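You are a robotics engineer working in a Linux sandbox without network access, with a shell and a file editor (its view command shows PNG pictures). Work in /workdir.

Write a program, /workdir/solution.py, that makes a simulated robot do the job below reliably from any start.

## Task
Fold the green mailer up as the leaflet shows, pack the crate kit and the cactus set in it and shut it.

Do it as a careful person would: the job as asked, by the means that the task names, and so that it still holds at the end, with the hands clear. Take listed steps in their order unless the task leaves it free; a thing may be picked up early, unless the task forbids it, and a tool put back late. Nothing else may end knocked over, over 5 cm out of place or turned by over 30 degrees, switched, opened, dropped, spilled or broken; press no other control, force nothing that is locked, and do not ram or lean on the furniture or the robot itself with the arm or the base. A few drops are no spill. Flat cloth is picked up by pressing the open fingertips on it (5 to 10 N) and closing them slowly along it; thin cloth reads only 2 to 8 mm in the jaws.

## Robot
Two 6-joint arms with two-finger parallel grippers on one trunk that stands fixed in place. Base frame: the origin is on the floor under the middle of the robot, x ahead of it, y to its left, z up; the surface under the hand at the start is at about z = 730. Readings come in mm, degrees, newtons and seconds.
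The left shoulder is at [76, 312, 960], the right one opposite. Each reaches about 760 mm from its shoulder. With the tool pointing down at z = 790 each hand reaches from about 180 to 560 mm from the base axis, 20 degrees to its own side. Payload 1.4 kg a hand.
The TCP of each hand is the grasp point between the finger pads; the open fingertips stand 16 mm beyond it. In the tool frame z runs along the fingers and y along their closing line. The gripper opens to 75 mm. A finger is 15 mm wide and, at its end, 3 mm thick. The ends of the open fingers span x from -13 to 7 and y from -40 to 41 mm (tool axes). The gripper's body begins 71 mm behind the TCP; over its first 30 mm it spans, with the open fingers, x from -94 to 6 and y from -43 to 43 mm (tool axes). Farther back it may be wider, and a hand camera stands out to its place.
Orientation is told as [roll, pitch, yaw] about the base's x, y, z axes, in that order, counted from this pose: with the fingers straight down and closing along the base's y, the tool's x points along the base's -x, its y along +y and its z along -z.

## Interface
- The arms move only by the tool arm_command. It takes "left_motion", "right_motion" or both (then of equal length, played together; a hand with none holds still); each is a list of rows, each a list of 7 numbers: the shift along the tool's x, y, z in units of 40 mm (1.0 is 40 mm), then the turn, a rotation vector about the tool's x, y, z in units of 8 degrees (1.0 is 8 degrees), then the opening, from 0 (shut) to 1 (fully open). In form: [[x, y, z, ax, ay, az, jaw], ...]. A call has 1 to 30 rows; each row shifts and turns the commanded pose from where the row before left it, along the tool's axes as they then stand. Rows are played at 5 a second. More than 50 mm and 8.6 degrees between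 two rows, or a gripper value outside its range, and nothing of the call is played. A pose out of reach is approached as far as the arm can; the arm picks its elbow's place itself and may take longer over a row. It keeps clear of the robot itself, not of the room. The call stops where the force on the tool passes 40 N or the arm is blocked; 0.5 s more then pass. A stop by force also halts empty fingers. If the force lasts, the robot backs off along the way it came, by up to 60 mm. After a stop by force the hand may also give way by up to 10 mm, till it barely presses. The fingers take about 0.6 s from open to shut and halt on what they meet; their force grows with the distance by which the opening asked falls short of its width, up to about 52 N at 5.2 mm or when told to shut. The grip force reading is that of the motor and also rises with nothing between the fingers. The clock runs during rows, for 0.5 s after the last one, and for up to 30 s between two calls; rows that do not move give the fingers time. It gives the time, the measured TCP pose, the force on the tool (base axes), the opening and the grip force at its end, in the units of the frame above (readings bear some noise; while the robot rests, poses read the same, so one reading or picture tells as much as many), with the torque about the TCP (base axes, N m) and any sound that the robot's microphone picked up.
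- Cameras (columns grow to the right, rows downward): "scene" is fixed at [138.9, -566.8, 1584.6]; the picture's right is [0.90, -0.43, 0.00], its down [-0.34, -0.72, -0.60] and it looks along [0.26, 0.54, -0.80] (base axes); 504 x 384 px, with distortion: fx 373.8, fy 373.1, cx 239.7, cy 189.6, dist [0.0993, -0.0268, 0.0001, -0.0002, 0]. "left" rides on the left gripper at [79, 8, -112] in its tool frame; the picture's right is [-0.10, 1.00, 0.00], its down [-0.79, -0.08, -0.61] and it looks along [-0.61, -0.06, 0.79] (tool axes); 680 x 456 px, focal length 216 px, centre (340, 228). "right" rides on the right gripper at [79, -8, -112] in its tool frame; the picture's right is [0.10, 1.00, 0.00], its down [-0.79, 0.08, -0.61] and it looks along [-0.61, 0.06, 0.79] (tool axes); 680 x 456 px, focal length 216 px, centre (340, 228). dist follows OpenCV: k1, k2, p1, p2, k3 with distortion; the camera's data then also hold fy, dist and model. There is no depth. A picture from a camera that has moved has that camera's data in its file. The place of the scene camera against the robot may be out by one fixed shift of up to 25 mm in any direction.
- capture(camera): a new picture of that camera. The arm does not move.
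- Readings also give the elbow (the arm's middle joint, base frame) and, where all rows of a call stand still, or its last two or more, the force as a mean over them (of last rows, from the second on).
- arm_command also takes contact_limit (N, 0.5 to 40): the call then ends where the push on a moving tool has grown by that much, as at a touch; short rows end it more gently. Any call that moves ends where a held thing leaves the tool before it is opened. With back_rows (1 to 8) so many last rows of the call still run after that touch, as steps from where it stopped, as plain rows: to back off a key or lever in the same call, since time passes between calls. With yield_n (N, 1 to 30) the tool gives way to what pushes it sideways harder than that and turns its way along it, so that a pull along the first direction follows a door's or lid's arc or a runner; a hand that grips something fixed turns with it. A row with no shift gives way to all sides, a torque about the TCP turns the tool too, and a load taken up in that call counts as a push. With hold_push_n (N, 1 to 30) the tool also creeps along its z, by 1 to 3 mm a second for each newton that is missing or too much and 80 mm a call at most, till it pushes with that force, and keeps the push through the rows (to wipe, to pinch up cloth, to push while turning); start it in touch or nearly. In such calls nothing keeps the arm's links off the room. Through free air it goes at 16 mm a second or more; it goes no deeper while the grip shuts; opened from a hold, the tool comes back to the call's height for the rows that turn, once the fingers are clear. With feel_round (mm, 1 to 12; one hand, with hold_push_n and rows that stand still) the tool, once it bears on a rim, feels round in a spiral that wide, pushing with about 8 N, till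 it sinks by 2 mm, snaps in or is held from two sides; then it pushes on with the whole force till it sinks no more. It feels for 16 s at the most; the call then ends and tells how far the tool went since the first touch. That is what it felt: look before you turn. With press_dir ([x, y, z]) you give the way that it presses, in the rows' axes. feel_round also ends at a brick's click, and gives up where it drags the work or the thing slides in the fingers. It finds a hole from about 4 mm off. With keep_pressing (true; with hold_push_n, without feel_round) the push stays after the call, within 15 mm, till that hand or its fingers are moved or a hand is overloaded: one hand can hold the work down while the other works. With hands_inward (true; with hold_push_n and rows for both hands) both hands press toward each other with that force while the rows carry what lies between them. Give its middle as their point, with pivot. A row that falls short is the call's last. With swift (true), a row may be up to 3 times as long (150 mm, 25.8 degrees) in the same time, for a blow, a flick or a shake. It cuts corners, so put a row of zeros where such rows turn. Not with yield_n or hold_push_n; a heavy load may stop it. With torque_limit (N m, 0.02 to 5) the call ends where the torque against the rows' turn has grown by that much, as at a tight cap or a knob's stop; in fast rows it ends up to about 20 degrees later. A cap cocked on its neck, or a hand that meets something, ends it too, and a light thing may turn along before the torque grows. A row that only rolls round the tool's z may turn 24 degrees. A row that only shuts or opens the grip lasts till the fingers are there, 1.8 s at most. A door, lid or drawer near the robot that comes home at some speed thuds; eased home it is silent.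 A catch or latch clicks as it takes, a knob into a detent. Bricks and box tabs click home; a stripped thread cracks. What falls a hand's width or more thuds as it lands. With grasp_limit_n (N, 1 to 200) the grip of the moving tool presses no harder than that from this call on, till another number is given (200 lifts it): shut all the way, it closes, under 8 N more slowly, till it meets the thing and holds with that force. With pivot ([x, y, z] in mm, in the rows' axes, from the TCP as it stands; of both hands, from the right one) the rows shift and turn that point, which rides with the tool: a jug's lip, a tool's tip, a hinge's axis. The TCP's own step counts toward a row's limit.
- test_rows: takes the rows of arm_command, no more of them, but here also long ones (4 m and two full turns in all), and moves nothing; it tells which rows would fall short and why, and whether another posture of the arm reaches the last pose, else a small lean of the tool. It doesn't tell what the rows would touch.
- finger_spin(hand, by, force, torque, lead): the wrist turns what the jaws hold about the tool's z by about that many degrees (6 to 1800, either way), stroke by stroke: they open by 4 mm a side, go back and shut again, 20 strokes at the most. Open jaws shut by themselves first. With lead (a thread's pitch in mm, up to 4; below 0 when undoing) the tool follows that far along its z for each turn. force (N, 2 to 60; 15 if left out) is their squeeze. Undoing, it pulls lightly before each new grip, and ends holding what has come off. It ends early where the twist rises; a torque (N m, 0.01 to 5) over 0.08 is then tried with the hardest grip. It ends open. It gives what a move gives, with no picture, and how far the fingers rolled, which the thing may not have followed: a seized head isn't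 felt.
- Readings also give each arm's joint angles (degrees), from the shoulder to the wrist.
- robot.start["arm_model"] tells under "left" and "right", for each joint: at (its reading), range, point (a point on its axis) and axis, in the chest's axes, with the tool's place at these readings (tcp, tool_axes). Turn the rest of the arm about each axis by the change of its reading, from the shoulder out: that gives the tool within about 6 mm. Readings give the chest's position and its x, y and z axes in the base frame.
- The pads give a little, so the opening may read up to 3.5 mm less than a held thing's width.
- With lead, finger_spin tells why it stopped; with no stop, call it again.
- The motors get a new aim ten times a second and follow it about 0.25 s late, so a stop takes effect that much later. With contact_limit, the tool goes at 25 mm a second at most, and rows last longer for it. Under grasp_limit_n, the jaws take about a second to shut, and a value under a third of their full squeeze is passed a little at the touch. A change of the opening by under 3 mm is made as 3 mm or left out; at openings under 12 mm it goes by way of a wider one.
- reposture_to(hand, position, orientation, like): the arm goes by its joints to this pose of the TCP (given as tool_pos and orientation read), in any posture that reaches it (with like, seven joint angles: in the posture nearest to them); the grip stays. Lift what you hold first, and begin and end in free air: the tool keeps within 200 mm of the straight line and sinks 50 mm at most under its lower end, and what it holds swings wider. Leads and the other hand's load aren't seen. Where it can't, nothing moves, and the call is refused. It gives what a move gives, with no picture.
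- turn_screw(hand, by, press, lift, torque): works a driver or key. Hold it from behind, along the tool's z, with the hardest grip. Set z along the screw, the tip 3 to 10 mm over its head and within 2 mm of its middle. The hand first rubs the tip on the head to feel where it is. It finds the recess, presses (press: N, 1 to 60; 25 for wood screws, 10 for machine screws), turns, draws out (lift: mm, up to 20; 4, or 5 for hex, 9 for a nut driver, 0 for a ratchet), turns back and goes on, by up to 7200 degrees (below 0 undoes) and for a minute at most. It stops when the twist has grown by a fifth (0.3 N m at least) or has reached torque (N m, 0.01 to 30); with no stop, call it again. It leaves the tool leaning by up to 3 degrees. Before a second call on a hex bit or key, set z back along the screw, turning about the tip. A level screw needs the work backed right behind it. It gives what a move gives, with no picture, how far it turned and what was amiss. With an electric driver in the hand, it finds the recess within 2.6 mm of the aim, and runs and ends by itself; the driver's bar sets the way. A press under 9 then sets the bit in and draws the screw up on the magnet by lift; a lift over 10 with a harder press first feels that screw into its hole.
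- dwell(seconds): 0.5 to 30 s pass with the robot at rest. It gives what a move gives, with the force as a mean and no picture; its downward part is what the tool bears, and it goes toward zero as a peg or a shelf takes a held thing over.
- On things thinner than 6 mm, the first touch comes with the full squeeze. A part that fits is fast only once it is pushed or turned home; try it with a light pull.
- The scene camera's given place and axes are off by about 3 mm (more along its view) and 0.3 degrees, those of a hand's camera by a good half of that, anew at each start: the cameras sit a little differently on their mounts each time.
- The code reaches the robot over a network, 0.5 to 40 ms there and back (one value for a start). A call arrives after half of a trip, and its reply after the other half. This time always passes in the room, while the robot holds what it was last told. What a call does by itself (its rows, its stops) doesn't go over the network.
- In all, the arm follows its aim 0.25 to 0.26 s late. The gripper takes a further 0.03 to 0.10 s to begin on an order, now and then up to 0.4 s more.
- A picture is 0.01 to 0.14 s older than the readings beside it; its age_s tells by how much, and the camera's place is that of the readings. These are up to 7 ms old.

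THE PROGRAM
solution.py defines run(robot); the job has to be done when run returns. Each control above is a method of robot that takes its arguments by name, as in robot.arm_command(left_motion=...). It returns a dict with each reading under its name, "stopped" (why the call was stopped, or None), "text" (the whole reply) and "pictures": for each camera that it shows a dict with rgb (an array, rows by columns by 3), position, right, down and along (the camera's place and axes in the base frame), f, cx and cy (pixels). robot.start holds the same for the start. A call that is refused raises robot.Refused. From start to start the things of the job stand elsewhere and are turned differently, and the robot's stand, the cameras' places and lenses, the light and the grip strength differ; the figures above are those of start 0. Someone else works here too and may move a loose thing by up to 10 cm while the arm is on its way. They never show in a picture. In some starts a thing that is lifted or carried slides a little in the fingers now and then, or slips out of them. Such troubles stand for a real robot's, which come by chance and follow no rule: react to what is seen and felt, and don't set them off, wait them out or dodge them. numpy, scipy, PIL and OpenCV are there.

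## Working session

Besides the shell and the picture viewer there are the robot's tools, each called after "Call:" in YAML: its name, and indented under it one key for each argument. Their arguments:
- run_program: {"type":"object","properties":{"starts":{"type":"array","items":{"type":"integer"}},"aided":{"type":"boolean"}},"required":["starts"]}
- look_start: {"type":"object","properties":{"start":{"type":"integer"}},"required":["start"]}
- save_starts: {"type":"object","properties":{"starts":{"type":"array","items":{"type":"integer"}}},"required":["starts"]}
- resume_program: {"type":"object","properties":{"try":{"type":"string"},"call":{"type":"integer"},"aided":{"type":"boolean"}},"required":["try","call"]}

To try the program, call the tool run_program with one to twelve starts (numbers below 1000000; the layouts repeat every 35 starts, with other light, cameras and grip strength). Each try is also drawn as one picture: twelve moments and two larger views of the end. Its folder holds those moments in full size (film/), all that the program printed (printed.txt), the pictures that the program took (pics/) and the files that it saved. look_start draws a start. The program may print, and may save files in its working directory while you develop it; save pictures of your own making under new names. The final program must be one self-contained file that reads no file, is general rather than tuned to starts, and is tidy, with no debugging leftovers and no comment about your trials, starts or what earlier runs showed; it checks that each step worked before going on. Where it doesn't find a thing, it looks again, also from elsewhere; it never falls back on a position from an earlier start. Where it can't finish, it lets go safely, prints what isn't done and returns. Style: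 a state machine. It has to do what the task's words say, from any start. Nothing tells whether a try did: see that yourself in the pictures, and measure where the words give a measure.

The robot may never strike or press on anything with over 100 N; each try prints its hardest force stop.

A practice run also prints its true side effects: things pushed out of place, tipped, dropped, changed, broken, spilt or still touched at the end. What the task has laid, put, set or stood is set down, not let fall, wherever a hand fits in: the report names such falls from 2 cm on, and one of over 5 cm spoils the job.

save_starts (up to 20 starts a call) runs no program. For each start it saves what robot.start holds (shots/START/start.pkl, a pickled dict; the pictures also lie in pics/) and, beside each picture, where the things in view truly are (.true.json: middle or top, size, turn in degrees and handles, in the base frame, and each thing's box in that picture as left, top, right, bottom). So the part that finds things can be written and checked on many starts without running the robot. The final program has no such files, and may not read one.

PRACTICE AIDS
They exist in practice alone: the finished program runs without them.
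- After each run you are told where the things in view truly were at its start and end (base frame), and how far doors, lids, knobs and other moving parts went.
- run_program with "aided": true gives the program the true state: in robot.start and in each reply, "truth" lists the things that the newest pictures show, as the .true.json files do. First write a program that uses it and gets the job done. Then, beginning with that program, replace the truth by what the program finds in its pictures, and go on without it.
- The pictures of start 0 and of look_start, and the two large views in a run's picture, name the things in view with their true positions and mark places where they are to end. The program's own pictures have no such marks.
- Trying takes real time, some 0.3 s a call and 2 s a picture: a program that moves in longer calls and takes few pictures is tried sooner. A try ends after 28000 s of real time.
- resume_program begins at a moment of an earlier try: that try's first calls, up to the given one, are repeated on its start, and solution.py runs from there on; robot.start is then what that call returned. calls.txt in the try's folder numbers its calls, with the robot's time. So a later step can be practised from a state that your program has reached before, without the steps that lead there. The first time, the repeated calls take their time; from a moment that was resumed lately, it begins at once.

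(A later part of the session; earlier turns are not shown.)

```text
truly, at the start (base frame, mm): green mailer middle [493.0, -40.0, 731.0], turned 68.0 degrees; crate kit middle [666.0, 205.0, 738.0], turned -74.0 degrees; green mailer inside top [489.0, -39.0, 733.0], turned 68.0 degrees; cactus set middle [659.0, -141.0, 738.0], turned 91.0 degrees; green mailer right lid wing middle [387.0, 104.0, 731.0], turned to 0.0 degrees (shut 90.0, open 0.0); green mailer tuck flap middle [284.0, 46.0, 731.0], turned to -0.0 degrees (shut 90.0, open 0.0); green mailer left lid wing middle [316.0, -67.0, 731.0], turned to 0.0 degrees (shut 90.0, open 0.0); green mailer right back ear middle [461.0, 82.0, 731.0], turned to 0.0 degrees (shut 90.0, open 0.0); green mailer left back ear middle [384.0, -104.0, 731.0], turned to 0.0 degrees (shut 90.0, open 0.0); green mailer lid middle [351.0, 18.0, 731.0], turned to -0.0 degrees (shut 90.0, open 0.0); green mailer left wall top middle [438.0, -174.0, 731.0], turned to -0.0 degrees (shut 90.0, open 0.0); green mailer left inner wall middle [426.0, -203.0, 731.0], turned to -0.0 degrees (shut 90.0, open 0.0); green mailer left outer wall middle [450.0, -144.0, 731.0], turned to -0.0 degrees (shut 90.0, open 0.0); green mailer back wall middle [421.0, -10.0, 731.0], turned to -0.0 degrees (shut 90.0, open 0.0); green mailer right wall top middle [548.0, 94.0, 731.0], turned to -0.0 degrees (shut 90.0, open 0.0); green mailer right inner wall middle [560.0, 123.0, 731.0], turned to -0.0 degrees (shut 90.0, open 0.0)
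truly, at the end (base frame, mm): glazed roof panel middle [218.0, -610.0, 738.0], turned 180.0 degrees; stair tread middle [371.0, -620.0, 772.0], turned -180.0 degrees; green mailer left wall top middle [403.0, 100.0, 790.0], turned to 84.4 degrees (shut 90.0, open 0.0); green mailer left outer wall middle [402.0, 104.0, 761.0], turned to 89.5 degrees (shut 90.0, open 0.0); stair tread middle [468.0, -620.0, 772.0], turned -180.0 degrees; green mailer left inner wall middle [403.0, 97.0, 762.0], turned to 94.8 degrees (shut 90.0, open 0.0); green mailer right wall top middle [410.0, -60.0, 790.0], turned to 81.0 degrees (shut 90.0, open 0.0); green mailer right outer wall middle [410.0, -63.0, 761.0], turned to 89.6 degrees (shut 90.0, open 0.0); green mailer right inner wall middle [410.0, -56.0, 762.0], turned to 98.2 degrees (shut 90.0, open 0.0); stair tread middle [371.0, -712.0, 772.0], turned -180.0 degrees; green mailer front wall middle [357.0, 18.0, 760.0], turned to 89.1 degrees (shut 90.0, open 0.0); green mailer lid middle [406.0, 20.0, 787.0], turned to 91.2 degrees (shut 90.0, open 0.0); stair tread middle [468.0, -712.0, 772.0], turned -180.0 degrees
truly, parts that move: green mailer right lid wing turns from 90 (shut) to 0 (open) degrees: 0 at the start, 0 to 152.9 on the way, 90.9 at the end; green mailer tuck flap turns from 90 (shut) to 0 (open) degrees: -0 at the start, -0.5 to 134.6 on the way, 88.4 at the end; green mailer left lid wing turns from 90 (shut) to 0 (open) degrees: 0 at the start, -1.3 to 150.9 on the way, 89.9 at the end; green mailer right back ear turns from 90 (shut) to 0 (open) degrees: 0 at the start, -11.4 to 161.2 on the way, 89.4 at the end; green mailer left back ear turns from 90 (shut) to 0 (open) degrees: 0 at the start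, -10.3 to 145.7 on the way, 89.4 at the end; green mailer lid turns from 90 (shut) to 0 (open) degrees: -0 at the start, -1.3 to 91.5 on the way, 91.2 at the end; green mailer left wall top turns from 90 (shut) to 0 (open) degrees: -0 at the start, -3.2 to 99.1 on the way, 84.4 at the end; green mailer left inner wall turns from 90 (shut) to 0 (open) degrees: -0 at the start, -3.5 to 114.2 on the way, 94.8 at the end

start 232: the program ran to its end; ended at 1331 s after 648 calls; force stops 0; side effects: none; picture: runs/090_start232/film.png
truly, at the start (base frame, mm): green mailer middle [345.0, -1.0, 731.0], turned -64.0 degrees; crate kit middle [581.0, 203.0, 738.0], turned -126.0 degrees; green mailer inside top [348.0, 1.0, 733.0], turned -64.0 degrees; cactus set middle [460.0, -235.0, 738.0], turned -122.0 degrees; stair tread middle [271.0, -620.0, 772.0], turned -180.0 degrees; stair tread middle [368.0, -620.0, 772.0], turned -180.0 degrees; glazed roof panel middle [118.0, -610.0, 738.0], turned 180.0 degrees; stair tread middle [271.0, -712.0, 772.0], turned -180.0 degrees; stair tread middle [368.0, -712.0, 772.0], turned -180.0 degrees; pole sleeve middle [520.0, -592.0, 763.0], turned 180.0 degrees; green mailer left inner wall middle [268.0, 158.0, 731.0], turned to -0.0 degrees (shut 90.0, open 0.0); green mailer left wall top middle [281.0, 129.0, 731.0], turned to -0.0 degrees (shut 90.0, open 0.0); green mailer left back ear middle [369.0, 123.0, 731.0], turned to 0.0 degrees (shut 90.0, open 0.0); green mailer left lid wing middle [442.0, 150.0, 731.0], turned to 0.0 degrees (shut 90.0, open 0.0); green mailer left outer wall middle [296.0, 100.0, 731.0], turned to -0.0 degrees (shut 90.0, open 0.0); tiled stair base middle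 [520.0, -725.0, 839.0], turned 180.0 degrees
truly, at the end (base frame, mm): stair tread middle [271.0, -620.0, 772.0], turned -180.0 degrees; stair tread middle [368.0, -620.0, 772.0], turned -180.0 degrees; glazed roof panel middle [118.0, -610.0, 738.0], turned 180.0 degrees; green mailer right wall top middle [402.0, -95.0, 790.0], turned to 79.9 degrees (shut 90.0, open 0.0); green mailer left wall top middle [412.0, 65.0, 790.0], turned to 81.6 degrees (shut 90.0, open 0.0); green mailer right outer wall middle [402.0, -98.0, 761.0], turned to 89.6 degrees (shut 90.0, open 0.0); green mailer left outer wall middle [412.0, 69.0, 761.0], turned to 89.6 degrees (shut 90.0, open 0.0); green mailer right inner wall middle [402.0, -91.0, 763.0], turned to 99.3 degrees (shut 90.0, open 0.0); stair tread middle [271.0, -712.0, 772.0], turned -180.0 degrees; green mailer left inner wall middle [412.0, 62.0, 762.0], turned to 97.6 degrees (shut 90.0, open 0.0); green mailer right lid wing middle [404.0, -85.0, 766.0], turned to 93.3 degrees (shut 90.0, open 0.0); stair tread middle [368.0, -712.0, 772.0], turned -180.0 degrees; green mailer front wall middle [358.0, -12.0, 760.0], turned to 89.1 degrees (shut 90.0, open 0.0); green mailer lid middle [407.0, -15.0, 787.0], turned to 91.5 degrees (shut 90.0, open 0.0); green mailer back wall middle [455.0, -18.0, 761.0], turned to 91.3 degrees (shut 90.0, open 0.0)
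truly, parts that move: green mailer left inner wall turns from 90 (shut) to 0 (open) degrees: -0 at the start, -0 to 117.5 on the way, 97.6 at the end; green mailer left wall top turns from 90 (shut) to 0 (open) degrees: -0 at the start, -0 to 98.2 on the way, 81.6 at the end; green mailer left back ear turns from 90 (shut) to 0 (open) degrees: 0 at the start, -14.6 to 151.9 on the way, 89.4 at the end; green mailer left lid wing turns from 90 (shut) to 0 (open) degrees: 0 at the start, -2.9 to 157.2 on the way, 94 at the end; green mailer left outer wall turns from 90 (shut) to 0 (open) degrees: -0 at the start, -0 to 90.4 on the way, 89.6 at the end; green mailer right front ear turns from 90 (shut) to 0 (open) degrees: -0 at the start, -11.6 to 148.7 on the way, 89.4 at the end; green mailer right inner wall turns from 90 (shut) to 0 (open) degrees: -0 at the start, -0.3 to 118.3 on the way, 99.3 at the end; green mailer right wall top turns from 90 (shut) to 0 (open) degrees: -0 at the start, -0.2 to 90.3 on the way, 79.9 at the end

start 241: the program ran to its end; ended at 1432 s after 703 calls; force stops 0; side effects: none; picture: runs/090_start241/film.png
truly, at the start (base frame, mm): green mailer middle [473.0, 62.0, 731.0], turned -75.0 degrees; crate kit middle [626.0, 297.0, 738.0], turned 90.0 degrees; green mailer inside top [477.0, 63.0, 733.0], turned -75.0 degrees; cactus set middle [695.0, -102.0, 738.0], turned 46.0 degrees; stair tread middle [371.0, -520.0, 772.0], turned -180.0 degrees; stair tread middle [468.0, -520.0, 772.0], turned -180.0 degrees; stair tread middle [371.0, -612.0, 772.0], turned -180.0 degrees; glazed roof panel middle [218.0, -510.0, 738.0], turned 180.0 degrees; stair tread middle [468.0, -612.0, 772.0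], turned -180.0 degrees; newel post middle [570.0, -492.0, 769.0], turned 180.0 degrees; pole sleeve middle [620.0, -492.0, 763.0], turned 180.0 degrees; tiled stair base middle [620.0, -625.0, 839.0], turned 180.0 degrees; green mailer left inner wall middle [427.0, 233.0, 731.0], turned to -0.0 degrees (shut 90.0, open 0.0); green mailer left wall top middle [436.0, 202.0, 731.0], turned to -0.0 degrees (shut 90.0, open 0.0)
truly, at the end (base frame, mm): glazed roof panel middle [218.0, -510.0, 738.0], turned 180.0 degrees; stair tread middle [371.0, -520.0, 772.0], turned -180.0 degrees; stair tread middle [468.0, -520.0, 772.0], turned -180.0 degrees; stair tread middle [371.0, -612.0, 772.0], turned -180.0 degrees; stair tread middle [468.0, -612.0, 772.0], turned -180.0 degrees; green mailer right wall top middle [409.0, -82.0, 790.0], turned to 79.4 degrees (shut 90.0, open 0.0); newel post middle [570.0, -492.0, 769.0], turned 180.0 degrees; green mailer right outer wall middle [409.0, -85.0, 761.0], turned to 89.6 degrees (shut 90.0, open 0.0); green mailer left wall top middle [404.0, 78.0, 790.0], turned to 82.4 degrees (shut 90.0, open 0.0); green mailer right inner wall middle [409.0, -78.0, 763.0], turned to 99.8 degrees (shut 90.0, open 0.0); green mailer left outer wall middle [404.0, 82.0, 761.0], turned to 89.6 degrees (shut 90.0, open 0.0); green mailer left inner wall middle [405.0, 75.0, 762.0], turned to 96.8 degrees (shut 90.0, open 0.0); green mailer left lid wing middle [406.0, 69.0, 766.0], turned to 94.2 degrees (shut 90.0, open 0.0); pole sleeve middle [620.0, -492.0, 763.0], turned 180.0 degrees; green mailer front wall middle [358.0, -3.0, 760.0], turned to 89.1 degrees (shut 90.0, open 0.0); green mailer lid middle [407.0, -2.0, 787.0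], turned to 91.5 degrees (shut 90.0, open 0.0)
truly, parts that move: green mailer left inner wall turns from 90 (shut) to 0 (open) degrees: -0 at the start, -0 to 118.4 on the way, 96.8 at the end; green mailer left wall top turns from 90 (shut) to 0 (open) degrees: -0 at the start, -0 to 98.3 on the way, 82.4 at the end; green mailer left front ear turns from 90 (shut) to 0 (open) degrees: -0 at the start, -9.9 to 149 on the way, 89.4 at the end; green mailer left outer wall turns from 90 (shut) to 0 (open) degrees: -0 at the start, -0 to 90.4 on the way, 89.6 at the end; green mailer left back ear turns from 90 (shut) to 0 (open) degrees: 0 at the start, -14.5 to 156.8 on the way, 89.4 at the end; green mailer back wall turns from 90 (shut) to 0 (open) degrees: -0 at the start, -0.4 to 143.7 on the way, 91.3 at the end; green mailer left lid wing turns from 90 (shut) to 0 (open) degrees: 0 at the start, -3.6 to 157.8 on the way, 94.2 at the end; green mailer front wall turns from 90 (shut) to 0 (open) degrees: 0 at the start, 0 to 139.5 on the way, 89.1 at the end

start 202: the program ran to its end; ended at 1457 s after 732 calls; force stops 1, the hardest at 40 N; side effects: none; picture: runs/090_start202/film.png
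truly, at the start (base frame, mm): green mailer middle [484.0, -73.0, 731.0], turned -99.0 degrees; crate kit middle [679.0, 102.0, 738.0], turned -72.0 degrees; green mailer inside top [488.0, -74.0, 733.0], turned -99.0 degrees; cactus set middle [666.0, -272.0, 738.0], turned 115.0 degrees; green mailer right front ear middle [393.0, -161.0, 731.0], turned to -0.0 degrees (shut 90.0, open 0.0); green mailer right wall top middle [461.0, -216.0, 731.0], turned to -0.0 degrees (shut 90.0, open 0.0); green mailer right inner wall middle [456.0, -247.0, 731.0], turned to -0.0 degrees (shut 90.0, open 0.0); green mailer right outer wall middle [466.0, -184.0, 731.0], turned to -0.0 degrees (shut 90.0, open 0.0); green mailer front wall middle [408.0, -61.0, 731.0], turned to 0.0 degrees (shut 90.0, open 0.0); green mailer right back ear middle [543.0, -185.0, 731.0], turned to 0.0 degrees (shut 90.0, open 0.0); green mailer back wall middle [561.0, -86.0, 731.0], turned to -0.0 degrees (shut 90.0, open 0.0); green mailer left front ear middle [425.0, 39.0, 731.0], turned to -0.0 degrees (shut 90.0, open 0.0); green mailer right lid wing middle [620.0, -190.0, 731.0], turned to 0.0 degrees (shut 90.0, open 0.0); green mailer left outer wall middle [502.0, 38.0, 731.0], turned to -0.0 degrees (shut 90.0, open 0.0); green mailer lid middle [635.0, -98.0, 731.0], turned to -0.0 degrees (shut 90.0, open 0.0); green mailer left back ear middle [575.0, 14.0, 731.0], turned to 0.0 degrees (shut 90.0, open 0.0)
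truly, at the end (base frame, mm): glazed roof panel middle [218.0, -660.0, 738.0], turned 180.0 degrees; stair tread middle [371.0, -670.0, 772.0], turned -180.0 degrees; green mailer right wall top middle [417.0, -78.0, 790.0], turned to 81.3 degrees (shut 90.0, open 0.0); green mailer left wall top middle [405.0, 82.0, 790.0], turned to 85.9 degrees (shut 90.0, open 0.0); green mailer right outer wall middle [417.0, -82.0, 761.0], turned to 89.6 degrees (shut 90.0, open 0.0); green mailer right inner wall middle [416.0, -75.0, 762.0], turned to 97.9 degrees (shut 90.0, open 0.0); green mailer left outer wall middle [405.0, 85.0, 761.0], turned to 89.5 degrees (shut 90.0, open 0.0); green mailer left inner wall middle [406.0, 78.0, 762.0], turned to 93.3 degrees (shut 90.0, open 0.0); stair tread middle [468.0, -670.0, 772.0], turned -180.0 degrees; newel post middle [570.0, -642.0, 769.0], turned 180.0 degrees; green mailer front wall middle [362.0, -2.0, 760.0], turned to 89.1 degrees (shut 90.0, open 0.0); green mailer lid middle [411.0, 2.0, 787.0], turned to 91.2 degrees (shut 90.0, open 0.0); stair tread middle [371.0, -762.0, 772.0], turned -180.0 degrees; pole sleeve middle [620.0, -642.0, 763.0], turned 180.0 degrees
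truly, parts that move: green mailer right front ear turns from 90 (shut) to 0 (open) degrees: -0 at the start, -12.6 to 153.5 on the way, 89.4 at the end; green mailer right wall top turns from 90 (shut) to 0 (open) degrees: -0 at the start, -0 to 96.2 on the way, 81.3 at the end; green mailer right inner wall turns from 90 (shut) to 0 (open) degrees: -0 at the start, -0 to 115.1 on the way, 97.9 at the end; green mailer right outer wall turns from 90 (shut) to 0 (open) degrees: -0 at the start, -0.4 to 90.4 on the way, 89.6 at the end; green mailer front wall turns from 90 (shut) to 0 (open) degrees: 0 at the start, 0 to 140.8 on the way, 89.1 at the end; green mailer right back ear turns from 90 (shut) to 0 (open) degrees: 0 at the start, -17.9 to 153.8 on the way, 89.4 at the end; green mailer back wall turns from 90 (shut) to 0 (open) degrees: -0 at the start, -0.5 to 144.2 on the way, 91.3 at the end; green mailer left front ear turns from 90 (shut) to 0 (open) degrees: -0 at the start, -12.6 to 151 on the way, 89.4 at the end

start 248: the program ran to its end; ended at 1452 s after 721 calls; force stops 0; side effects: none; picture: runs/090_start248/film.png
truly, at the start (base frame, mm): green mailer middle [449.0, -58.0, 731.0], turned -84.0 degrees; crate kit middle [608.0, 138.0, 738.0], turned 19.0 degrees; green mailer inside top [453.0, -57.0, 733.0], turned -84.0 degrees; cactus set middle [638.0, -236.0, 738.0], turned 127.0 degrees; stair tread middle [321.0, -670.0, 772.0], turned -180.0 degrees; glazed roof panel middle [168.0, -660.0, 738.0], turned 180.0 degrees; stair tread middle [418.0, -670.0, 772.0], turned -180.0 degrees; stair tread middle [321.0, -762.0, 772.0], turned -180.0 degrees; stair tread middle [418.0, -762.0, 772.0],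 turned -180.0 degrees; green mailer right inner wall middle [468.0, -233.0, 731.0], turned to -0.0 degrees (shut 90.0, open 0.0); green mailer right front ear middle [384.0, -166.0, 731.0], turned to -0.0 degrees (shut 90.0, open 0.0); green mailer right wall top middle [464.0, -202.0, 731.0], turned to -0.0 degrees (shut 90.0, open 0.0); green mailer left inner wall middle [431.0, 118.0, 731.0], turned to -0.0 degrees (shut 90.0, open 0.0)
truly, at the end (base frame, mm): stair tread middle [321.0, -670.0, 772.0], turned -180.0 degrees; glazed roof panel middle [168.0, -660.0, 738.0], turned 180.0 degrees; green mailer left wall top middle [415.0, 78.0, 790.0], turned to 85.2 degrees (shut 90.0, open 0.0); green mailer right wall top middle [427.0, -82.0, 790.0], turned to 77.5 degrees (shut 90.0, open 0.0); stair tread middle [418.0, -670.0, 772.0], turned -180.0 degrees; green mailer left outer wall middle [415.0, 81.0, 761.0], turned to 89.5 degrees (shut 90.0, open 0.0); green mailer right outer wall middle [428.0, -85.0, 761.0], turned to 89.7 degrees (shut 90.0, open 0.0); green mailer left inner wall middle [416.0, 74.0, 762.0], turned to 94.1 degrees (shut 90.0, open 0.0); green mailer right inner wall middle [427.0, -78.0, 763.0], turned to 101.6 degrees (shut 90.0, open 0.0); newel post middle [520.0, -642.0, 769.0], turned 180.0 degrees; green mailer front wall middle [372.0, -6.0, 760.0], turned to 89.1 degrees (shut 90.0, open 0.0); green mailer tuck flap middle [375.0, -5.0, 760.0], turned to 88.5 degrees (shut 90.0, open 0.0); stair tread middle [321.0, -762.0, 772.0], turned -180.0 degrees; green mailer lid middle [422.0, -2.0, 788.0], turned to 91.1 degrees (shut 90.0, open 0.0); stair tread middle [418.0, -762.0, 772.0], turned -180.0 degrees
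truly, parts that move: green mailer right inner wall turns from 90 (shut) to 0 (open) degrees: -0 at the start, -0 to 115.7 on the way, 101.6 at the end; green mailer right front ear turns from 90 (shut) to 0 (open) degrees: -0 at the start, -12.8 to 152.8 on the way, 89.4 at the end; green mailer right wall top turns from 90 (shut) to 0 (open) degrees: -0 at the start, -0 to 88.2 on the way, 77.5 at the end; green mailer left inner wall turns from 90 (shut) to 0 (open) degrees: -0 at the start, -0 to 106.4 on the way, 94.1 at the end; green mailer right outer wall turns from 90 (shut) to 0 (open) degrees: -0 at the start, -0.4 to 90.5 on the way, 89.7 at the end; green mailer front wall turns from 90 (shut) to 0 (open) degrees: 0 at the start, 0 to 140.9 on the way, 89.1 at the end; green mailer left wall top turns from 90 (shut) to 0 (open) degrees: -0 at the start, -0 to 98.3 on the way, 85.2 at the end; green mailer right back ear turns from 90 (shut) to 0 (open) degrees: 0 at the start, -13.9 to 161.9 on the way, 89.4 at the end

start 249: the program ran to its end; ended at 1350 s after 662 calls; force stops 0; side effects: none; picture: runs/090_start249/film.png
truly, at the start (base frame, mm): green mailer middle [452.0, -44.0, 731.0], turned -61.0 degrees; crate kit middle [653.0, 164.0, 738.0], turned 130.0 degrees; green mailer inside top [455.0, -42.0, 733.0], turned -61.0 degrees; cactus set middle [657.0, -172.0, 738.0], turned 145.0 degrees; green mailer front wall middle [384.0, -81.0, 731.0], turned to 0.0 degrees (shut 90.0, open 0.0); green mailer right front ear middle [434.0, -169.0, 731.0], turned to -0.0 degrees (shut 90.0, open 0.0); green mailer left front ear middle [336.0, 8.0, 731.0], turned to -0.0 degrees (shut 90.0, open 0.0); green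 mailer right outer wall middle [506.0, -142.0, 731.0], turned to -0.0 degrees (shut 90.0, open 0.0); green mailer left outer wall middle [397.0, 55.0, 731.0], turned to -0.0 degrees (shut 90.0, open 0.0); green mailer right wall top middle [522.0, -170.0, 731.0], turned to -0.0 degrees (shut 90.0, open 0.0); green mailer left wall top middle [381.0, 83.0, 731.0], turned to -0.0 degrees (shut 90.0, open 0.0); green mailer right inner wall middle [537.0, -198.0, 731.0], turned to -0.0 degrees (shut 90.0, open 0.0); green mailer back wall middle [520.0, -6.0, 731.0], turned to -0.0 degrees (shut 90.0, open 0.0); green mailer left inner wall middle [366.0, 110.0, 731.0], turned to -0.0 degrees (shut 90.0, open 0.0); green mailer right back ear middle [567.0, -95.0, 731.0], turned to 0.0 degrees (shut 90.0, open 0.0); green mailer left back ear middle [469.0, 81.0, 731.0], turned to 0.0 degrees (shut 90.0, open 0.0)
truly, at the end (base frame, mm): glazed roof panel middle [218.0, -660.0, 738.0], turned 180.0 degrees; green mailer right wall top middle [403.0, -79.0, 790.0], turned to 81.2 degrees (shut 90.0, open 0.0); stair tread middle [371.0, -670.0, 772.0], turned -180.0 degrees; green mailer left wall top middle [400.0, 82.0, 789.0], turned to 91.5 degrees (shut 90.0, open 0.0); green mailer right outer wall middle [403.0, -82.0, 761.0], turned to 89.6 degrees (shut 90.0, open 0.0); green mailer right inner wall middle [403.0, -75.0, 762.0], turned to 98.0 degrees (shut 90.0, open 0.0); green mailer left outer wall middle [400.0, 85.0, 761.0], turned to 89.5 degrees (shut 90.0, open 0.0); green mailer right lid wing middle [404.0, -69.0, 766.0], turned to 93.2 degrees (shut 90.0, open 0.0); green mailer left inner wall middle [400.0, 78.0, 761.0], turned to 87.8 degrees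 (shut 90.0, open 0.0); stair tread middle [468.0, -670.0, 772.0], turned -180.0 degrees; green mailer front wall middle [352.0, 1.0, 760.0], turned to 89.1 degrees (shut 90.0, open 0.0); green mailer lid middle [402.0, 1.0, 787.0], turned to 91.5 degrees (shut 90.0, open 0.0); newel post middle [570.0, -642.0, 769.0], turned 180.0 degrees; stair tread middle [371.0, -762.0, 772.0], turned -180.0 degrees; green mailer back wall middle [449.0, 2.0, 761.0], turned to 91.3 degrees (shut 90.0, open 0.0)
truly, parts that move: green mailer front wall turns from 90 (shut) to 0 (open) degrees: 0 at the start, 0 to 139.6 on the way, 89.1 at the end; green mailer right front ear turns from 90 (shut) to 0 (open) degrees: -0 at the start, -10 to 152 on the way, 89.4 at the end; green mailer left front ear turns from 90 (shut) to 0 (open) degrees: -0 at the start, -10 to 148.8 on the way, 89.4 at the end; green mailer right outer wall turns from 90 (shut) to 0 (open) degrees: -0 at the start, -3.7 to 90.4 on the way, 89.6 at the end; green mailer left outer wall turns from 90 (shut) to 0 (open) degrees: -0 at the start, -0 to 90.4 on the way, 89.5 at the end; green mailer right wall top turns from 90 (shut) to 0 (open) degrees: -0 at the start, -0.3 to 96.6 on the way, 81.2 at the end; green mailer left wall top turns from 90 (shut) to 0 (open) degrees: -0 at the start, -0 to 98.2 on the way, 91.5 at the end; green mailer right inner wall turns from 90 (shut) to 0 (open) degrees: -0 at the start, -0.2 to 116.3 on the way, 98 at the end

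start 250: the program ran to its end; ended at 1336 s after 652 calls; force stops 0; side effects: none; picture: runs/090_start250/film.png
truly, at the start (base frame, mm): green mailer middle [412.0, -54.0, 731.0], turned -120.0 degrees; crate kit middle [555.0, 184.0, 738.0], turned -76.0 degrees; green mailer inside top [415.0, -56.0, 733.0], turned -120.0 degrees; cactus set middle [547.0, -283.0, 738.0], turned 68.0 degrees; stair tread middle [271.0, -670.0, 772.0], turned -180.0 degrees; stair tread middle [368.0, -670.0, 772.0], turned -180.0 degrees; newel post middle [470.0, -642.0, 769.0], turned 180.0 degrees; stair tread middle [271.0, -762.0, 772.0], turned -180.0 degrees; stair tread middle [368.0, -762.0, 772.0], turned -180.0 degrees; glazed roof panel middle [118.0, -660.0, 738.0], turned 180.0 degrees; pole sleeve middle [520.0, -642.0, 763.0], turned 180.0 degrees; tiled stair base middle [520.0, -775.0, 839.0], turned 180.0 degrees; green mailer right inner wall middle [323.0, -206.0, 731.0], turned to -0.0 degrees (shut 90.0, open 0.0); stair tread middle [668.0, -664.0, 772.0], turned 0.0 degrees; green mailer right wall top middle [339.0, -179.0, 731.0], turned to -0.0 degrees (shut 90.0, open 0.0)
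truly, at the end (base frame, mm): stair tread middle [271.0, -670.0, 772.0], turned -180.0 degrees; green mailer left wall top middle [403.0, 76.0, 790.0], turned to 83.5 degrees (shut 90.0, open 0.0); stair tread middle [368.0, -670.0, 772.0], turned -180.0 degrees; green mailer left outer wall middle [403.0, 80.0, 761.0], turned to 89.5 degrees (shut 90.0, open 0.0); glazed roof panel middle [118.0, -660.0, 738.0], turned 180.0 degrees; green mailer left inner wall middle [403.0, 73.0, 762.0], turned to 95.7 degrees (shut 90.0, open 0.0); green mailer right wall top middle [402.0, -84.0, 790.0], turned to 82.3 degrees (shut 90.0, open 0.0); green mailer left lid wing middle [404.0, 67.0, 766.0], turned to 92.0 degrees (shut 90.0, open 0.0); newel post middle [470.0, -642.0, 769.0], turned 180.0 degrees; green mailer right outer wall middle [402.0, -87.0, 761.0], turned to 89.6 degrees (shut 90.0, open 0.0); green mailer right inner wall middle [402.0, -80.0, 762.0], turned to 96.9 degrees (shut 90.0, open 0.0); pole sleeve middle [520.0, -642.0, 763.0], turned 180.0 degrees; stair tread middle [271.0, -762.0, 772.0], turned -180.0 degrees; green mailer front wall middle [353.0, -3.0, 760.0], turned to 89.1 degrees (shut 90.0, open 0.0); green mailer lid middle [403.0, -4.0, 787.0], turned to 91.5 degrees (shut 90.0, open 0.0); stair tread middle [368.0, -762.0, 772.0], turned -180.0 degrees
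truly, parts that move: green mailer right inner wall turns from 90 (shut) to 0 (open) degrees: -0 at the start, -0 to 112.5 on the way, 96.9 at the end; green mailer right wall top turns from 90 (shut) to 0 (open) degrees: -0 at the start, -0 to 95.9 on the way, 82.3 at the end; green mailer right outer wall turns from 90 (shut) to 0 (open) degrees: -0 at the start, -0.4 to 90.4 on the way, 89.6 at the end; green mailer right back ear turns from 90 (shut) to 0 (open) degrees: 0 at the start, -17.4 to 153.5 on the way, 89.4 at the end; green mailer right front ear turns from 90 (shut) to 0 (open) degrees: -0 at the start, -12.1 to 154.4 on the way, 89.4 at the end; green mailer right lid wing turns from 90 (shut) to 0 (open) degrees: 0 at the start, 0 to 156.5 on the way, 93.1 at the end; green mailer left front ear turns from 90 (shut) to 0 (open) degrees: -0 at the start, -12.1 to 148.8 on the way, 89.4 at the end; green mailer left outer wall turns from 90 (shut) to 0 (open) degrees: -0 at the start, -0.1 to 90.3 on the way, 89.5 at the end

start 251: the program ran to its end; ended at 1306 s after 628 calls; force stops 0; side effects: none; picture: runs/090_start251/film.png
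truly, at the start (base frame, mm): green mailer middle [443.0, -99.0, 731.0], turned -96.0 degrees; crate kit middle [440.0, 183.0, 738.0], turned -35.0 degrees; green mailer inside top [447.0, -99.0, 733.0], turned -96.0 degrees; cactus set middle [578.0, -343.0, 738.0], turned -81.0 degrees; stair tread middle [321.0, -670.0, 772.0], turned -180.0 degrees; green mailer left front ear middle [379.0, 10.0, 731.0], turned to -0.0 degrees (shut 90.0, open 0.0); glazed roof panel middle [168.0, -660.0, 738.0], turned 180.0 degrees; stair tread middle [418.0, -670.0, 772.0], turned -180.0 degrees; green mailer front wall middle [367.0, -91.0, 731.0], turned to 0.0 degrees (shut 90.0, open 0.0); stair tread middle [321.0, -762.0, 772.0], turned -180.0 degrees; green mailer left outer wall middle [455.0, 13.0, 731.0], turned to -0.0 degrees (shut 90.0, open 0.0); green mailer left wall top middle [459.0, 45.0, 731.0], turned to -0.0 degrees (shut 90.0, open 0.0); green mailer left inner wall middle [462.0, 76.0, 731.0], turned to -0.0 degrees (shut 90.0, open 0.0); stair tread middle [418.0, -762.0, 772.0], turned -180.0 degrees; newel post middle [520.0, -642.0, 769.0], turned 180.0 degrees; green mailer right front ear middle [357.0, -191.0, 731.0], turned to -0.0 degrees (shut 90.0, open 0.0)
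truly, at the end (base frame, mm): stair tread middle [321.0, -670.0, 772.0], turned -180.0 degrees; glazed roof panel middle [168.0, -660.0, 738.0], turned 180.0 degrees; green mailer left wall top middle [403.0, 77.0, 790.0], turned to 84.7 degrees (shut 90.0, open 0.0); green mailer right wall top middle [403.0, -84.0, 790.0], turned to 85.3 degrees (shut 90.0, open 0.0); green mailer left outer wall middle [403.0, 80.0, 761.0], turned to 89.5 degrees (shut 90.0, open 0.0); green mailer right outer wall middle [403.0, -87.0, 761.0], turned to 89.5 degrees (shut 90.0, open 0.0); green mailer left inner wall middle [403.0, 73.0, 762.0], turned to 94.5 degrees (shut 90.0, open 0.0); stair tread middle [418.0, -670.0, 772.0], turned -180.0 degrees; green mailer right inner wall middle [403.0, -80.0, 762.0], turned to 94.0 degrees (shut 90.0, open 0.0); newel post middle [520.0, -642.0, 769.0], turned 180.0 degrees; green mailer front wall middle [354.0, -4.0, 760.0], turned to 89.1 degrees (shut 90.0, open 0.0); stair tread middle [321.0, -762.0, 772.0], turned -180.0 degrees; green mailer lid middle [403.0, -3.0, 787.0], turned to 91.5 degrees (shut 90.0, open 0.0); pole sleeve middle [570.0, -642.0, 763.0], turned 180.0 degrees; stair tread middle [418.0, -762.0, 772.0], turned -180.0 degrees
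truly, parts that move: green mailer left front ear turns from 90 (shut) to 0 (open) degrees: -0 at the start, -11.8 to 148 on the way, 89.4 at the end; green mailer front wall turns from 90 (shut) to 0 (open) degrees: 0 at the start, 0 to 140.4 on the way, 89.1 at the end; green mailer left outer wall turns from 90 (shut) to 0 (open) degrees: -0 at the start, -0 to 90.4 on the way, 89.5 at the end; green mailer left wall top turns from 90 (shut) to 0 (open) degrees: -0 at the start, -0 to 98.9 on the way, 84.7 at the end; green mailer left inner wall turns from 90 (shut) to 0 (open) degrees: -0 at the start, -0 to 113.7 on the way, 94.5 at the end; green mailer right front ear turns from 90 (shut) to 0 (open) degrees: -0 at the start, -11.8 to 153.4 on the way, 89.4 at the end; green mailer right inner wall turns from 90 (shut) to 0 (open) degrees: -0 at the start, -0 to 111.3 on the way, 94 at the end; green mailer right wall top turns from 90 (shut) to 0 (open) degrees: -0 at the start, -0 to 95.5 on the way, 85.3 at the end

start 252: the program ran to its end; ended at 1288 s after 619 calls; force stops 0; side effects: none; picture: runs/090_start252/film.png
truly, at the start (base frame, mm): green mailer middle [442.0, 100.0, 731.0], turned -95.0 degrees; crate kit middle [583.0, 282.0, 738.0], turned 94.0 degrees; green mailer inside top [446.0, 100.0, 733.0], turned -95.0 degrees; cactus set middle [508.0, -162.0, 738.0], turned -85.0 degrees; green mailer left front ear middle [376.0, 208.0, 731.0], turned to -0.0 degrees (shut 90.0, open 0.0); green mailer left inner wall middle [458.0, 276.0, 731.0], turned to -0.0 degrees (shut 90.0, open 0.0); green mailer left wall top middle [455.0, 244.0, 731.0], turned to -0.0 degrees (shut 90.0, open 0.0); green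 mailer left outer wall middle [452.0, 212.0, 731.0], turned to -0.0 degrees (shut 90.0, open 0.0); stair tread middle [321.0, -570.0, 772.0], turned -180.0 degrees; green mailer front wall middle [365.0, 107.0, 731.0], turned to 0.0 degrees (shut 90.0, open 0.0); glazed roof panel middle [168.0, -560.0, 738.0], turned 180.0 degrees; stair tread middle [418.0, -570.0, 772.0], turned -180.0 degrees; green mailer left back ear middle [527.0, 194.0, 731.0], turned to 0.0 degrees (shut 90.0, open 0.0); stair tread middle [321.0, -662.0, 772.0], turned -180.0 degrees; newel post middle [520.0, -542.0, 769.0], turned 180.0 degrees; green mailer back wall middle [519.0, 93.0, 731.0], turned to -0.0 degrees (shut 90.0, open 0.0)
truly, at the end (base frame, mm): stair tread middle [321.0, -570.0, 772.0], turned -180.0 degrees; glazed roof panel middle [168.0, -560.0, 738.0], turned 180.0 degrees; stair tread middle [418.0, -570.0, 772.0], turned -180.0 degrees; stair tread middle [321.0, -662.0, 772.0], turned -180.0 degrees; green mailer right wall top middle [389.0, -84.0, 790.0], turned to 83.4 degrees (shut 90.0, open 0.0); green mailer left wall top middle [388.0, 76.0, 790.0], turned to 81.7 degrees (shut 90.0, open 0.0); green mailer right outer wall middle [389.0, -87.0, 761.0], turned to 89.5 degrees (shut 90.0, open 0.0); green mailer left outer wall middle [388.0, 80.0, 761.0], turned to 89.6 degrees (shut 90.0, open 0.0); green mailer right inner wall middle [389.0, -80.0, 762.0], turned to 95.9 degrees (shut 90.0, open 0.0); stair tread middle [418.0, -662.0, 772.0], turned -180.0 degrees; green mailer left inner wall middle [388.0, 73.0, 762.0], turned to 97.6 degrees (shut 90.0, open 0.0); pole sleeve middle [570.0, -542.0, 763.0], turned 180.0 degrees; green mailer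 front wall middle [340.0, -4.0, 760.0], turned to 89.1 degrees (shut 90.0, open 0.0); green mailer lid middle [389.0, -4.0, 787.0], turned to 91.5 degrees (shut 90.0, open 0.0)
truly, parts that move: green mailer left front ear turns from 90 (shut) to 0 (open) degrees: -0 at the start, -7.1 to 151.4 on the way, 89.4 at the end; green mailer left inner wall turns from 90 (shut) to 0 (open) degrees: -0 at the start, -0 to 118.8 on the way, 97.6 at the end; green mailer left wall top turns from 90 (shut) to 0 (open) degrees: -0 at the start, -0 to 99.4 on the way, 81.7 at the end; green mailer left outer wall turns from 90 (shut) to 0 (open) degrees: -0 at the start, -0 to 90.4 on the way, 89.6 at the end; green mailer front wall turns from 90 (shut) to 0 (open) degrees: 0 at the start, 0 to 138.2 on the way, 89.1 at the end; green mailer left back ear turns from 90 (shut) to 0 (open) degrees: 0 at the start, -13.6 to 150.4 on the way, 89.4 at the end; green mailer back wall turns from 90 (shut) to 0 (open) degrees: -0 at the start, -0.4 to 143.4 on the way, 91.3 at the end; green mailer left lid wing turns from 90 (shut) to 0 (open) degrees: 0 at the start, -4.7 to 155 on the way, 92.6 at the end
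```

```bash
cd /workdir; for d in runs/090_*; do echo "== $d $(grep -E 'slid' $d/log.txt | awk '{printf "%s ", $0}' | cut -c1-120)"; grep -E 'MISHAP|RETRY|GAVE|EXC' $d/log.txt | cut -c1-190; done; awk '/CK s15/{p=1} p' runs/090_start221/log.txt | cut -c1-160 | grep -vE 'N -?[0-9]' | head -70
```

```text
== runs/090_start202 CK s2 slide the blank into place call 71 t 114 05:46 cpu 9 295 slid 0 FORCED slid 20 seen 30 349 slid 20 MISHAP the mail
MISHAP the mailer slid in the fingers ['raise_side']
CK r367 RETRY the mailer slid in the fingers call 367 t 784 06:07 cpu 53
MISHAP a move was cut short: stopped in row 1 (right hand): the force on the tool passed its limit at 40 N (the readings are from after the stop); the comman ['take', 'pull_near', 'settle']
CK r526 RETRY a move was cut short: stopped in row 1 (right hand): the force on the tool passed its limit at 40 N (the readings are from after the stop); the commanded pose is now the measur
== runs/090_start219 CK s2 slide the blank into place call 68 t 109 05:45 cpu 8 307 slid 0 370 slid 0 
== runs/090_start221 CK s2 slide the blank into place call 78 t 130 05:45 cpu 8 382 slid 3 433 slid 0 
MISHAP the fingers missed the lid ['fold_back', 'raise_back', 'check_grip']
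CK r175 RETRY the fingers missed the lid call 175 t 343 05:51 cpu 20
MISHAP the fingers missed the front wall ['raise_back', 'take_wall', 'check_grip']
CK r193 RETRY the fingers missed the front wall call 193 t 373 05:52 cpu 28
MISHAP the fingers missed the lid ['fold_back', 'raise_back', 'check_grip']
CK r220 RETRY the fingers missed the lid call 220 t 425 05:53 cpu 32
CK r751 RETRY the card does not stay folded call 751 t 1521 06:24 cpu 102
CK r781 RETRY the card does not stay folded call 781 t 1591 06:26 cpu 105
CK r809 RETRY the card does not stay folded call 809 t 1659 06:27 cpu 107
CK r840 RETRY the card does not stay folded call 840 t 1729 06:29 cpu 109
GAVE UP shut the lid
== runs/090_start224 CK s2 slide the blank into place call 68 t 112 05:44 cpu 9 349 slid 0 398 slid 9 
== runs/090_start229 CK s2 slide the blank into place call 75 t 126 05:45 cpu 9 294 slid 6 358 slid 3 
== runs/090_start232 CK s2 slide the blank into place call 77 t 129 05:45 cpu 9 FORCED slid 36 seen 36 296 slid 36 MISHAP the mailer slid in 
MISHAP the mailer slid in the fingers ['raise_side']
CK r314 RETRY the mailer slid in the fingers call 314 t 679 06:03 cpu 48
== runs/090_start241 CK s2 slide the blank into place call 71 t 115 05:45 cpu 9 285 slid 3 FORCED slid 20 seen 24 347 slid 20 MISHAP the mail
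MISHAP the mailer slid in the fingers ['raise_side']
CK r365 RETRY the mailer slid in the fingers call 365 t 799 06:07 cpu 56
== runs/090_start248 CK s2 slide the blank into place call 68 t 109 05:45 cpu 9 FORCED slid 36 seen 33 317 slid 36 MISHAP the mailer slid in 
MISHAP the front wall does not lift ['fold_front', 'peel_front']
CK r107 RETRY the front wall does not lift call 107 t 179 05:47 cpu 14
MISHAP the mailer slid in the fingers ['raise_side']
CK r335 RETRY the mailer slid in the fingers call 335 t 693 06:03 cpu 44
CK r368 RETRY the card does not stay folded call 368 t 752 06:05 cpu 52
== runs/090_start249 CK s2 slide the blank into place call 68 t 109 05:45 cpu 8 302 slid 0 351 slid 3 
== runs/090_start250 CK s2 slide the blank into place call 68 t 109 05:45 cpu 8 294 slid 0 346 slid 3 
== runs/090_start251 CK s2 slide the blank into place call 78 t 133 05:46 cpu 9 290 slid 0 351 slid 3 
== runs/090_start252 CK s2 slide the blank into place call 68 t 110 05:46 cpu 8 277 slid 3 326 slid 0 
CK s15 fold the tuck call 577 t 1182 06:17 cpu 90
582 took l:(17,-48,31) e(2,1,1) F(1,-0,3) g2 ::  |412,37,-91 tilt 3
590 seen lrs 0.89 [407.   -5.2 -90. ]  ::  |410,-5,-90
593 seen l 0.87 [406.3  -6.1 -89.9] lid~3 tuck~-3 ::  |410,-5,-90
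595 clamp l:(57,48,90) e(-1,-2,-4) F(2,-1,6) g2 ::  |414,-5,-90
607 124 r:(-6,12,136) e(3,-3,2) F(-0,-1,4) g38 l:(57,48,89) e(-1,-2,-4) F(0,-1,6) g2 :: tuck=116 |413,-6,-91
622 seen lrs 0.89 [408.6  -5.9 -90.4] lid~5 tuck~64 ::  |413,-6,-91
CK s16 fold the right wing call 622 t 1259 06:18 cpu 93
625 seen l 0.85 [408.5  -6.9 -90.5] lid~6 :: tuck=67 |413,-6,-91
628 clamp l:(77,-19,47) e(-3,1,0) F(0,-1,9) g9 :: lid=-1 |415,-9,-91
631 seen r 0.80 [407.9  -8.1 -90.5] lid~6 Rw~0 ::  |415,-9,-91
646 128 r:(56,18,97) e(1,-2,-1) F(2,-0,0) g29 l:(74,-18,47) e(-2,1,-0) F(1,-1,10) g9 :: lid=2 Rw=123 |415,-8,-91 tilt 1
647 143 r:(51,26,97) e(2,0,-0) F(4,-2,1) g20 l:(75,-18,47) e(-2,1,-0) F(1,-3,9) g9 :: Rw=140 |415,-8,-91 tilt 1
648 156 r:(47,33,98) e(2,-0,-1) F(2,-1,0) g15 l:(75,-18,47) e(-2,1,-0) F(1,-2,10) g9 :: lid=-0 Rt=84 Rw=154 |415,-8,-91 tilt 1
663 seen lrs 0.89 [409.1  -4.9 -90.6] lid~4 tuck~64 Rw~94 :: Rw=92 |414,-5,-91
CK s17 fold the left wing call 663 t 1337 06:20 cpu 95
666 seen r 0.86 [406.5  -3.6 -90.5] lid~5 tuck~64 ::  |414,-5,-91
671 clamp r:(80,-23,43) e(0,-2,-3) F(1,-3,7) g9 :: Ri=97 |414,-2,-91
674 seen l 0.83 [409.9  -2.4 -90.7] lid~5 tuck~64 Lw~3 ::  |414,-2,-91
687 128 l:(54,17,98) e(-1,-5,0) F(2,1,1) g29 r:(76,-27,43) e(-0,-2,-3) F(1,-1,10) g9 :: Lt=82 Lw=126 |414,-1,-90 tilt 1
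688 143 l:(49,23,98) e(0,-4,-0) F(2,-2,1) g22 r:(76,-27,43) e(-0,-2,-3) F(-0,-0,8) g9 :: Lw=142 |414,-1,-90 tilt 1
689 156 l:(44,30,98) e(-0,-3,-0) F(2,-2,1) g16 r:(76,-27,43) e(-0,-2,-3) F(-1,-1,9) g9 :: Lw=157 |414,-1,-90 tilt 1
704 seen lrs 0.86 [404.3  -4.1 -92.5] lid~3 tuck~64 Lw~92 :: Lw=94 |409,-4,-93
CK s18 tip the lid call 704 t 1414 06:22 cpu 98
707 seen r 0.82 [403.1  -2.2 -92.4] lid~3 tuck~52 ::  |409,-4,-93
711 bent r:(2,-13,113) e(2,-2,-5) F(-2,4,2) g35 :: lid=20 tuck=128 |406,-4,-92
714 36 r:(2,-24,99) e(2,-4,-5) F(-1,0,2) g35 :: lid=33 |406,-4,-92
722 seen lrs 0.90 [403.9  -2.1 -91. ] lid~21 tuck~71 :: tuck=76 |410,-2,-91
CK s19 shut the lid call 722 t 1451 06:23 cpu 100
725 seen r 0.83 [401.4  -1.1 -91.2] lid~21 tuck~73 :: lid=16 |410,-2,-91
731 bent r:(2,-15,114) e(2,-3,-2) F(0,-1,5) g38 :: lid=81 tuck=72 |421,-2,-91 tilt 37
733 36 r:(5,-27,97) e(5,-7,-7) F(-1,1,2) g41 :: lid=61 tuck=63 |441,-5,-90
735 46 r:(3,-27,86) e(3,0,-4) F(-1,2,0) g41 :: tuck=67 |441,-4,-91
736 56 r:(-1,-31,78) e(-1,1,1) F(-0,3,0) g41 :: lid=65 tuck=70 |440,-3,-91
737 68 r:(-2,-34,60) e(-2,-1,2) F(0,2,2) g41 :: lid=73 tuck=72 |439,-2,-91
738 opened r:(4,-7,76) e(4,-3,-7) F(-1,3,1) g66 :: lid=79 |432,-6,-90
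743 home r:(-1,-6,65) e(-1,3,2) F(2,-2,10) g66 :: F=91 lid=86 tuck=53 |435,-3,-90
751 seen lrs 0.86 [425.7  -5.5 -90.8] lid~57 tuck~57 :: tuck=61 |432,-3,-91
CK r751 RETRY the card does not stay folded call 751 t 1521 06:24 cpu 102
754 seen r 0.71 [422.   -2.3 -91.2] lid~57 tuck~57 :: lid=53 |432,-3,-91
759 bent r:(0,-28,92) e(-0,-3,-1) F(-1,1,-0) g39 :: lid=59 tuck=74 |453,-5,-91
760 36 r:(0,-29,92) e(0,-4,-1) F(0,1,0) g39 ::  |453,-5,-91
761 46 r:(0,-29,90) e(-0,-3,-1) F(-1,2,0) g39 ::  |453,-5,-91
763 56 r:(5,-35,70) e(5,-5,-7) F(-1,1,-1) g39 :: lid=70 |453,-6,-91
767 68 r:(1,-33,58) e(1,-1,-1) F(0,-0,1) g39 :: lid=74 tuck=76 |456,-3,-92
768 opened r:(5,-5,76) e(5,-0,-8) F(-1,3,0) g66 :: lid=79 |451,-8,-90
773 home r:(-0,-7,65) e(-0,2,2) F(2,-1,7) g66 :: lid=85 tuck=56 |452,-4,-91
781 seen lrs 0.90 [441.8  -5.3 -91. ] lid~57 tuck~57 :: tuck=61 |448,-3,-91
CK r781 RETRY the card does not stay folded call 781 t 1591 06:26 cpu 105
784 seen r 0.72 [438.1  -2.2 -91.4] lid~57 tuck~57 :: lid=53 |448,-3,-91
787 bent r:(-1,-27,92) e(-1,-1,-1) F(-0,2,1) g39 :: lid=60 tuck=73 |469,-5,-90
788 36 r:(-0,-28,91) e(-1,-2,-2) F(-1,2,0) g39 ::  |469,-5,-90
789 46 r:(1,-28,89) e(1,-2,-2) F(-0,-1,-0) g39 ::  |469,-5,-90
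791 56 r:(5,-35,70) e(5,-5,-7) F(-1,1,0) g39 :: lid=70 |468,-6,-90
795 68 r:(1,-34,58) e(1,-1,-2) F(2,-0,2) g39 :: lid=74 tuck=76 |472,-4,-91
796 opened r:(5,-5,75) e(5,-1,-8) F(-1,2,-0) g66 :: lid=80 |467,-8,-90
801 home r:(0,-7,65) e(0,3,2) F(1,0,8) g66 :: lid=85 tuck=58 |468,-4,-91
809 seen lrs 0.91 [459.8  -5.7 -90.8] lid~57 tuck~57 :: tuck=61 |465,-3,-91
CK r809 RETRY the card does not stay folded call 809 t 1659 06:27 cpu 107
812 seen r 0.71 [455.5  -2.4 -91.1] lid~57 tuck~57 :: lid=53 |465,-3,-91
818 bent r:(0,-28,92) e(0,-3,-1) F(-1,2,0) g39 :: lid=61 tuck=72 |484,-5,-89
819 36 r:(0,-28,91) e(0,-3,-2) F(-2,0,0) g39 ::  |484,-5,-89
820 46 r:(0,-29,90) e(0,-2,-0) F(-1,1,0) g39 ::  |484,-5,-89
822 56 r:(5,-37,69) e(4,-6,-7) F(-0,0,-0) g39 :: lid=71 |484,-5,-89
826 68 r:(1,-34,57) e(1,-2,-2) F(1,-1,0) g39 :: lid=75 tuck=76 |489,-3,-90
827 opened r:(6,-4,75) e(6,0,-9) F(-2,2,0) g66 :: lid=80 |485,-8,-89
832 home r:(1,-8,65) e(1,1,2) F(1,-1,6) g66 :: lid=85 tuck=58 |484,-4,-90
840 seen lrs 0.85 [474.6  -5.5 -90.6] lid~57 tuck~57 :: tuck=61 |481,-4,-91
CK r840 RETRY the card does not stay folded call 840 t 1729 06:29 cpu 109
GAVE UP shut the lid
```

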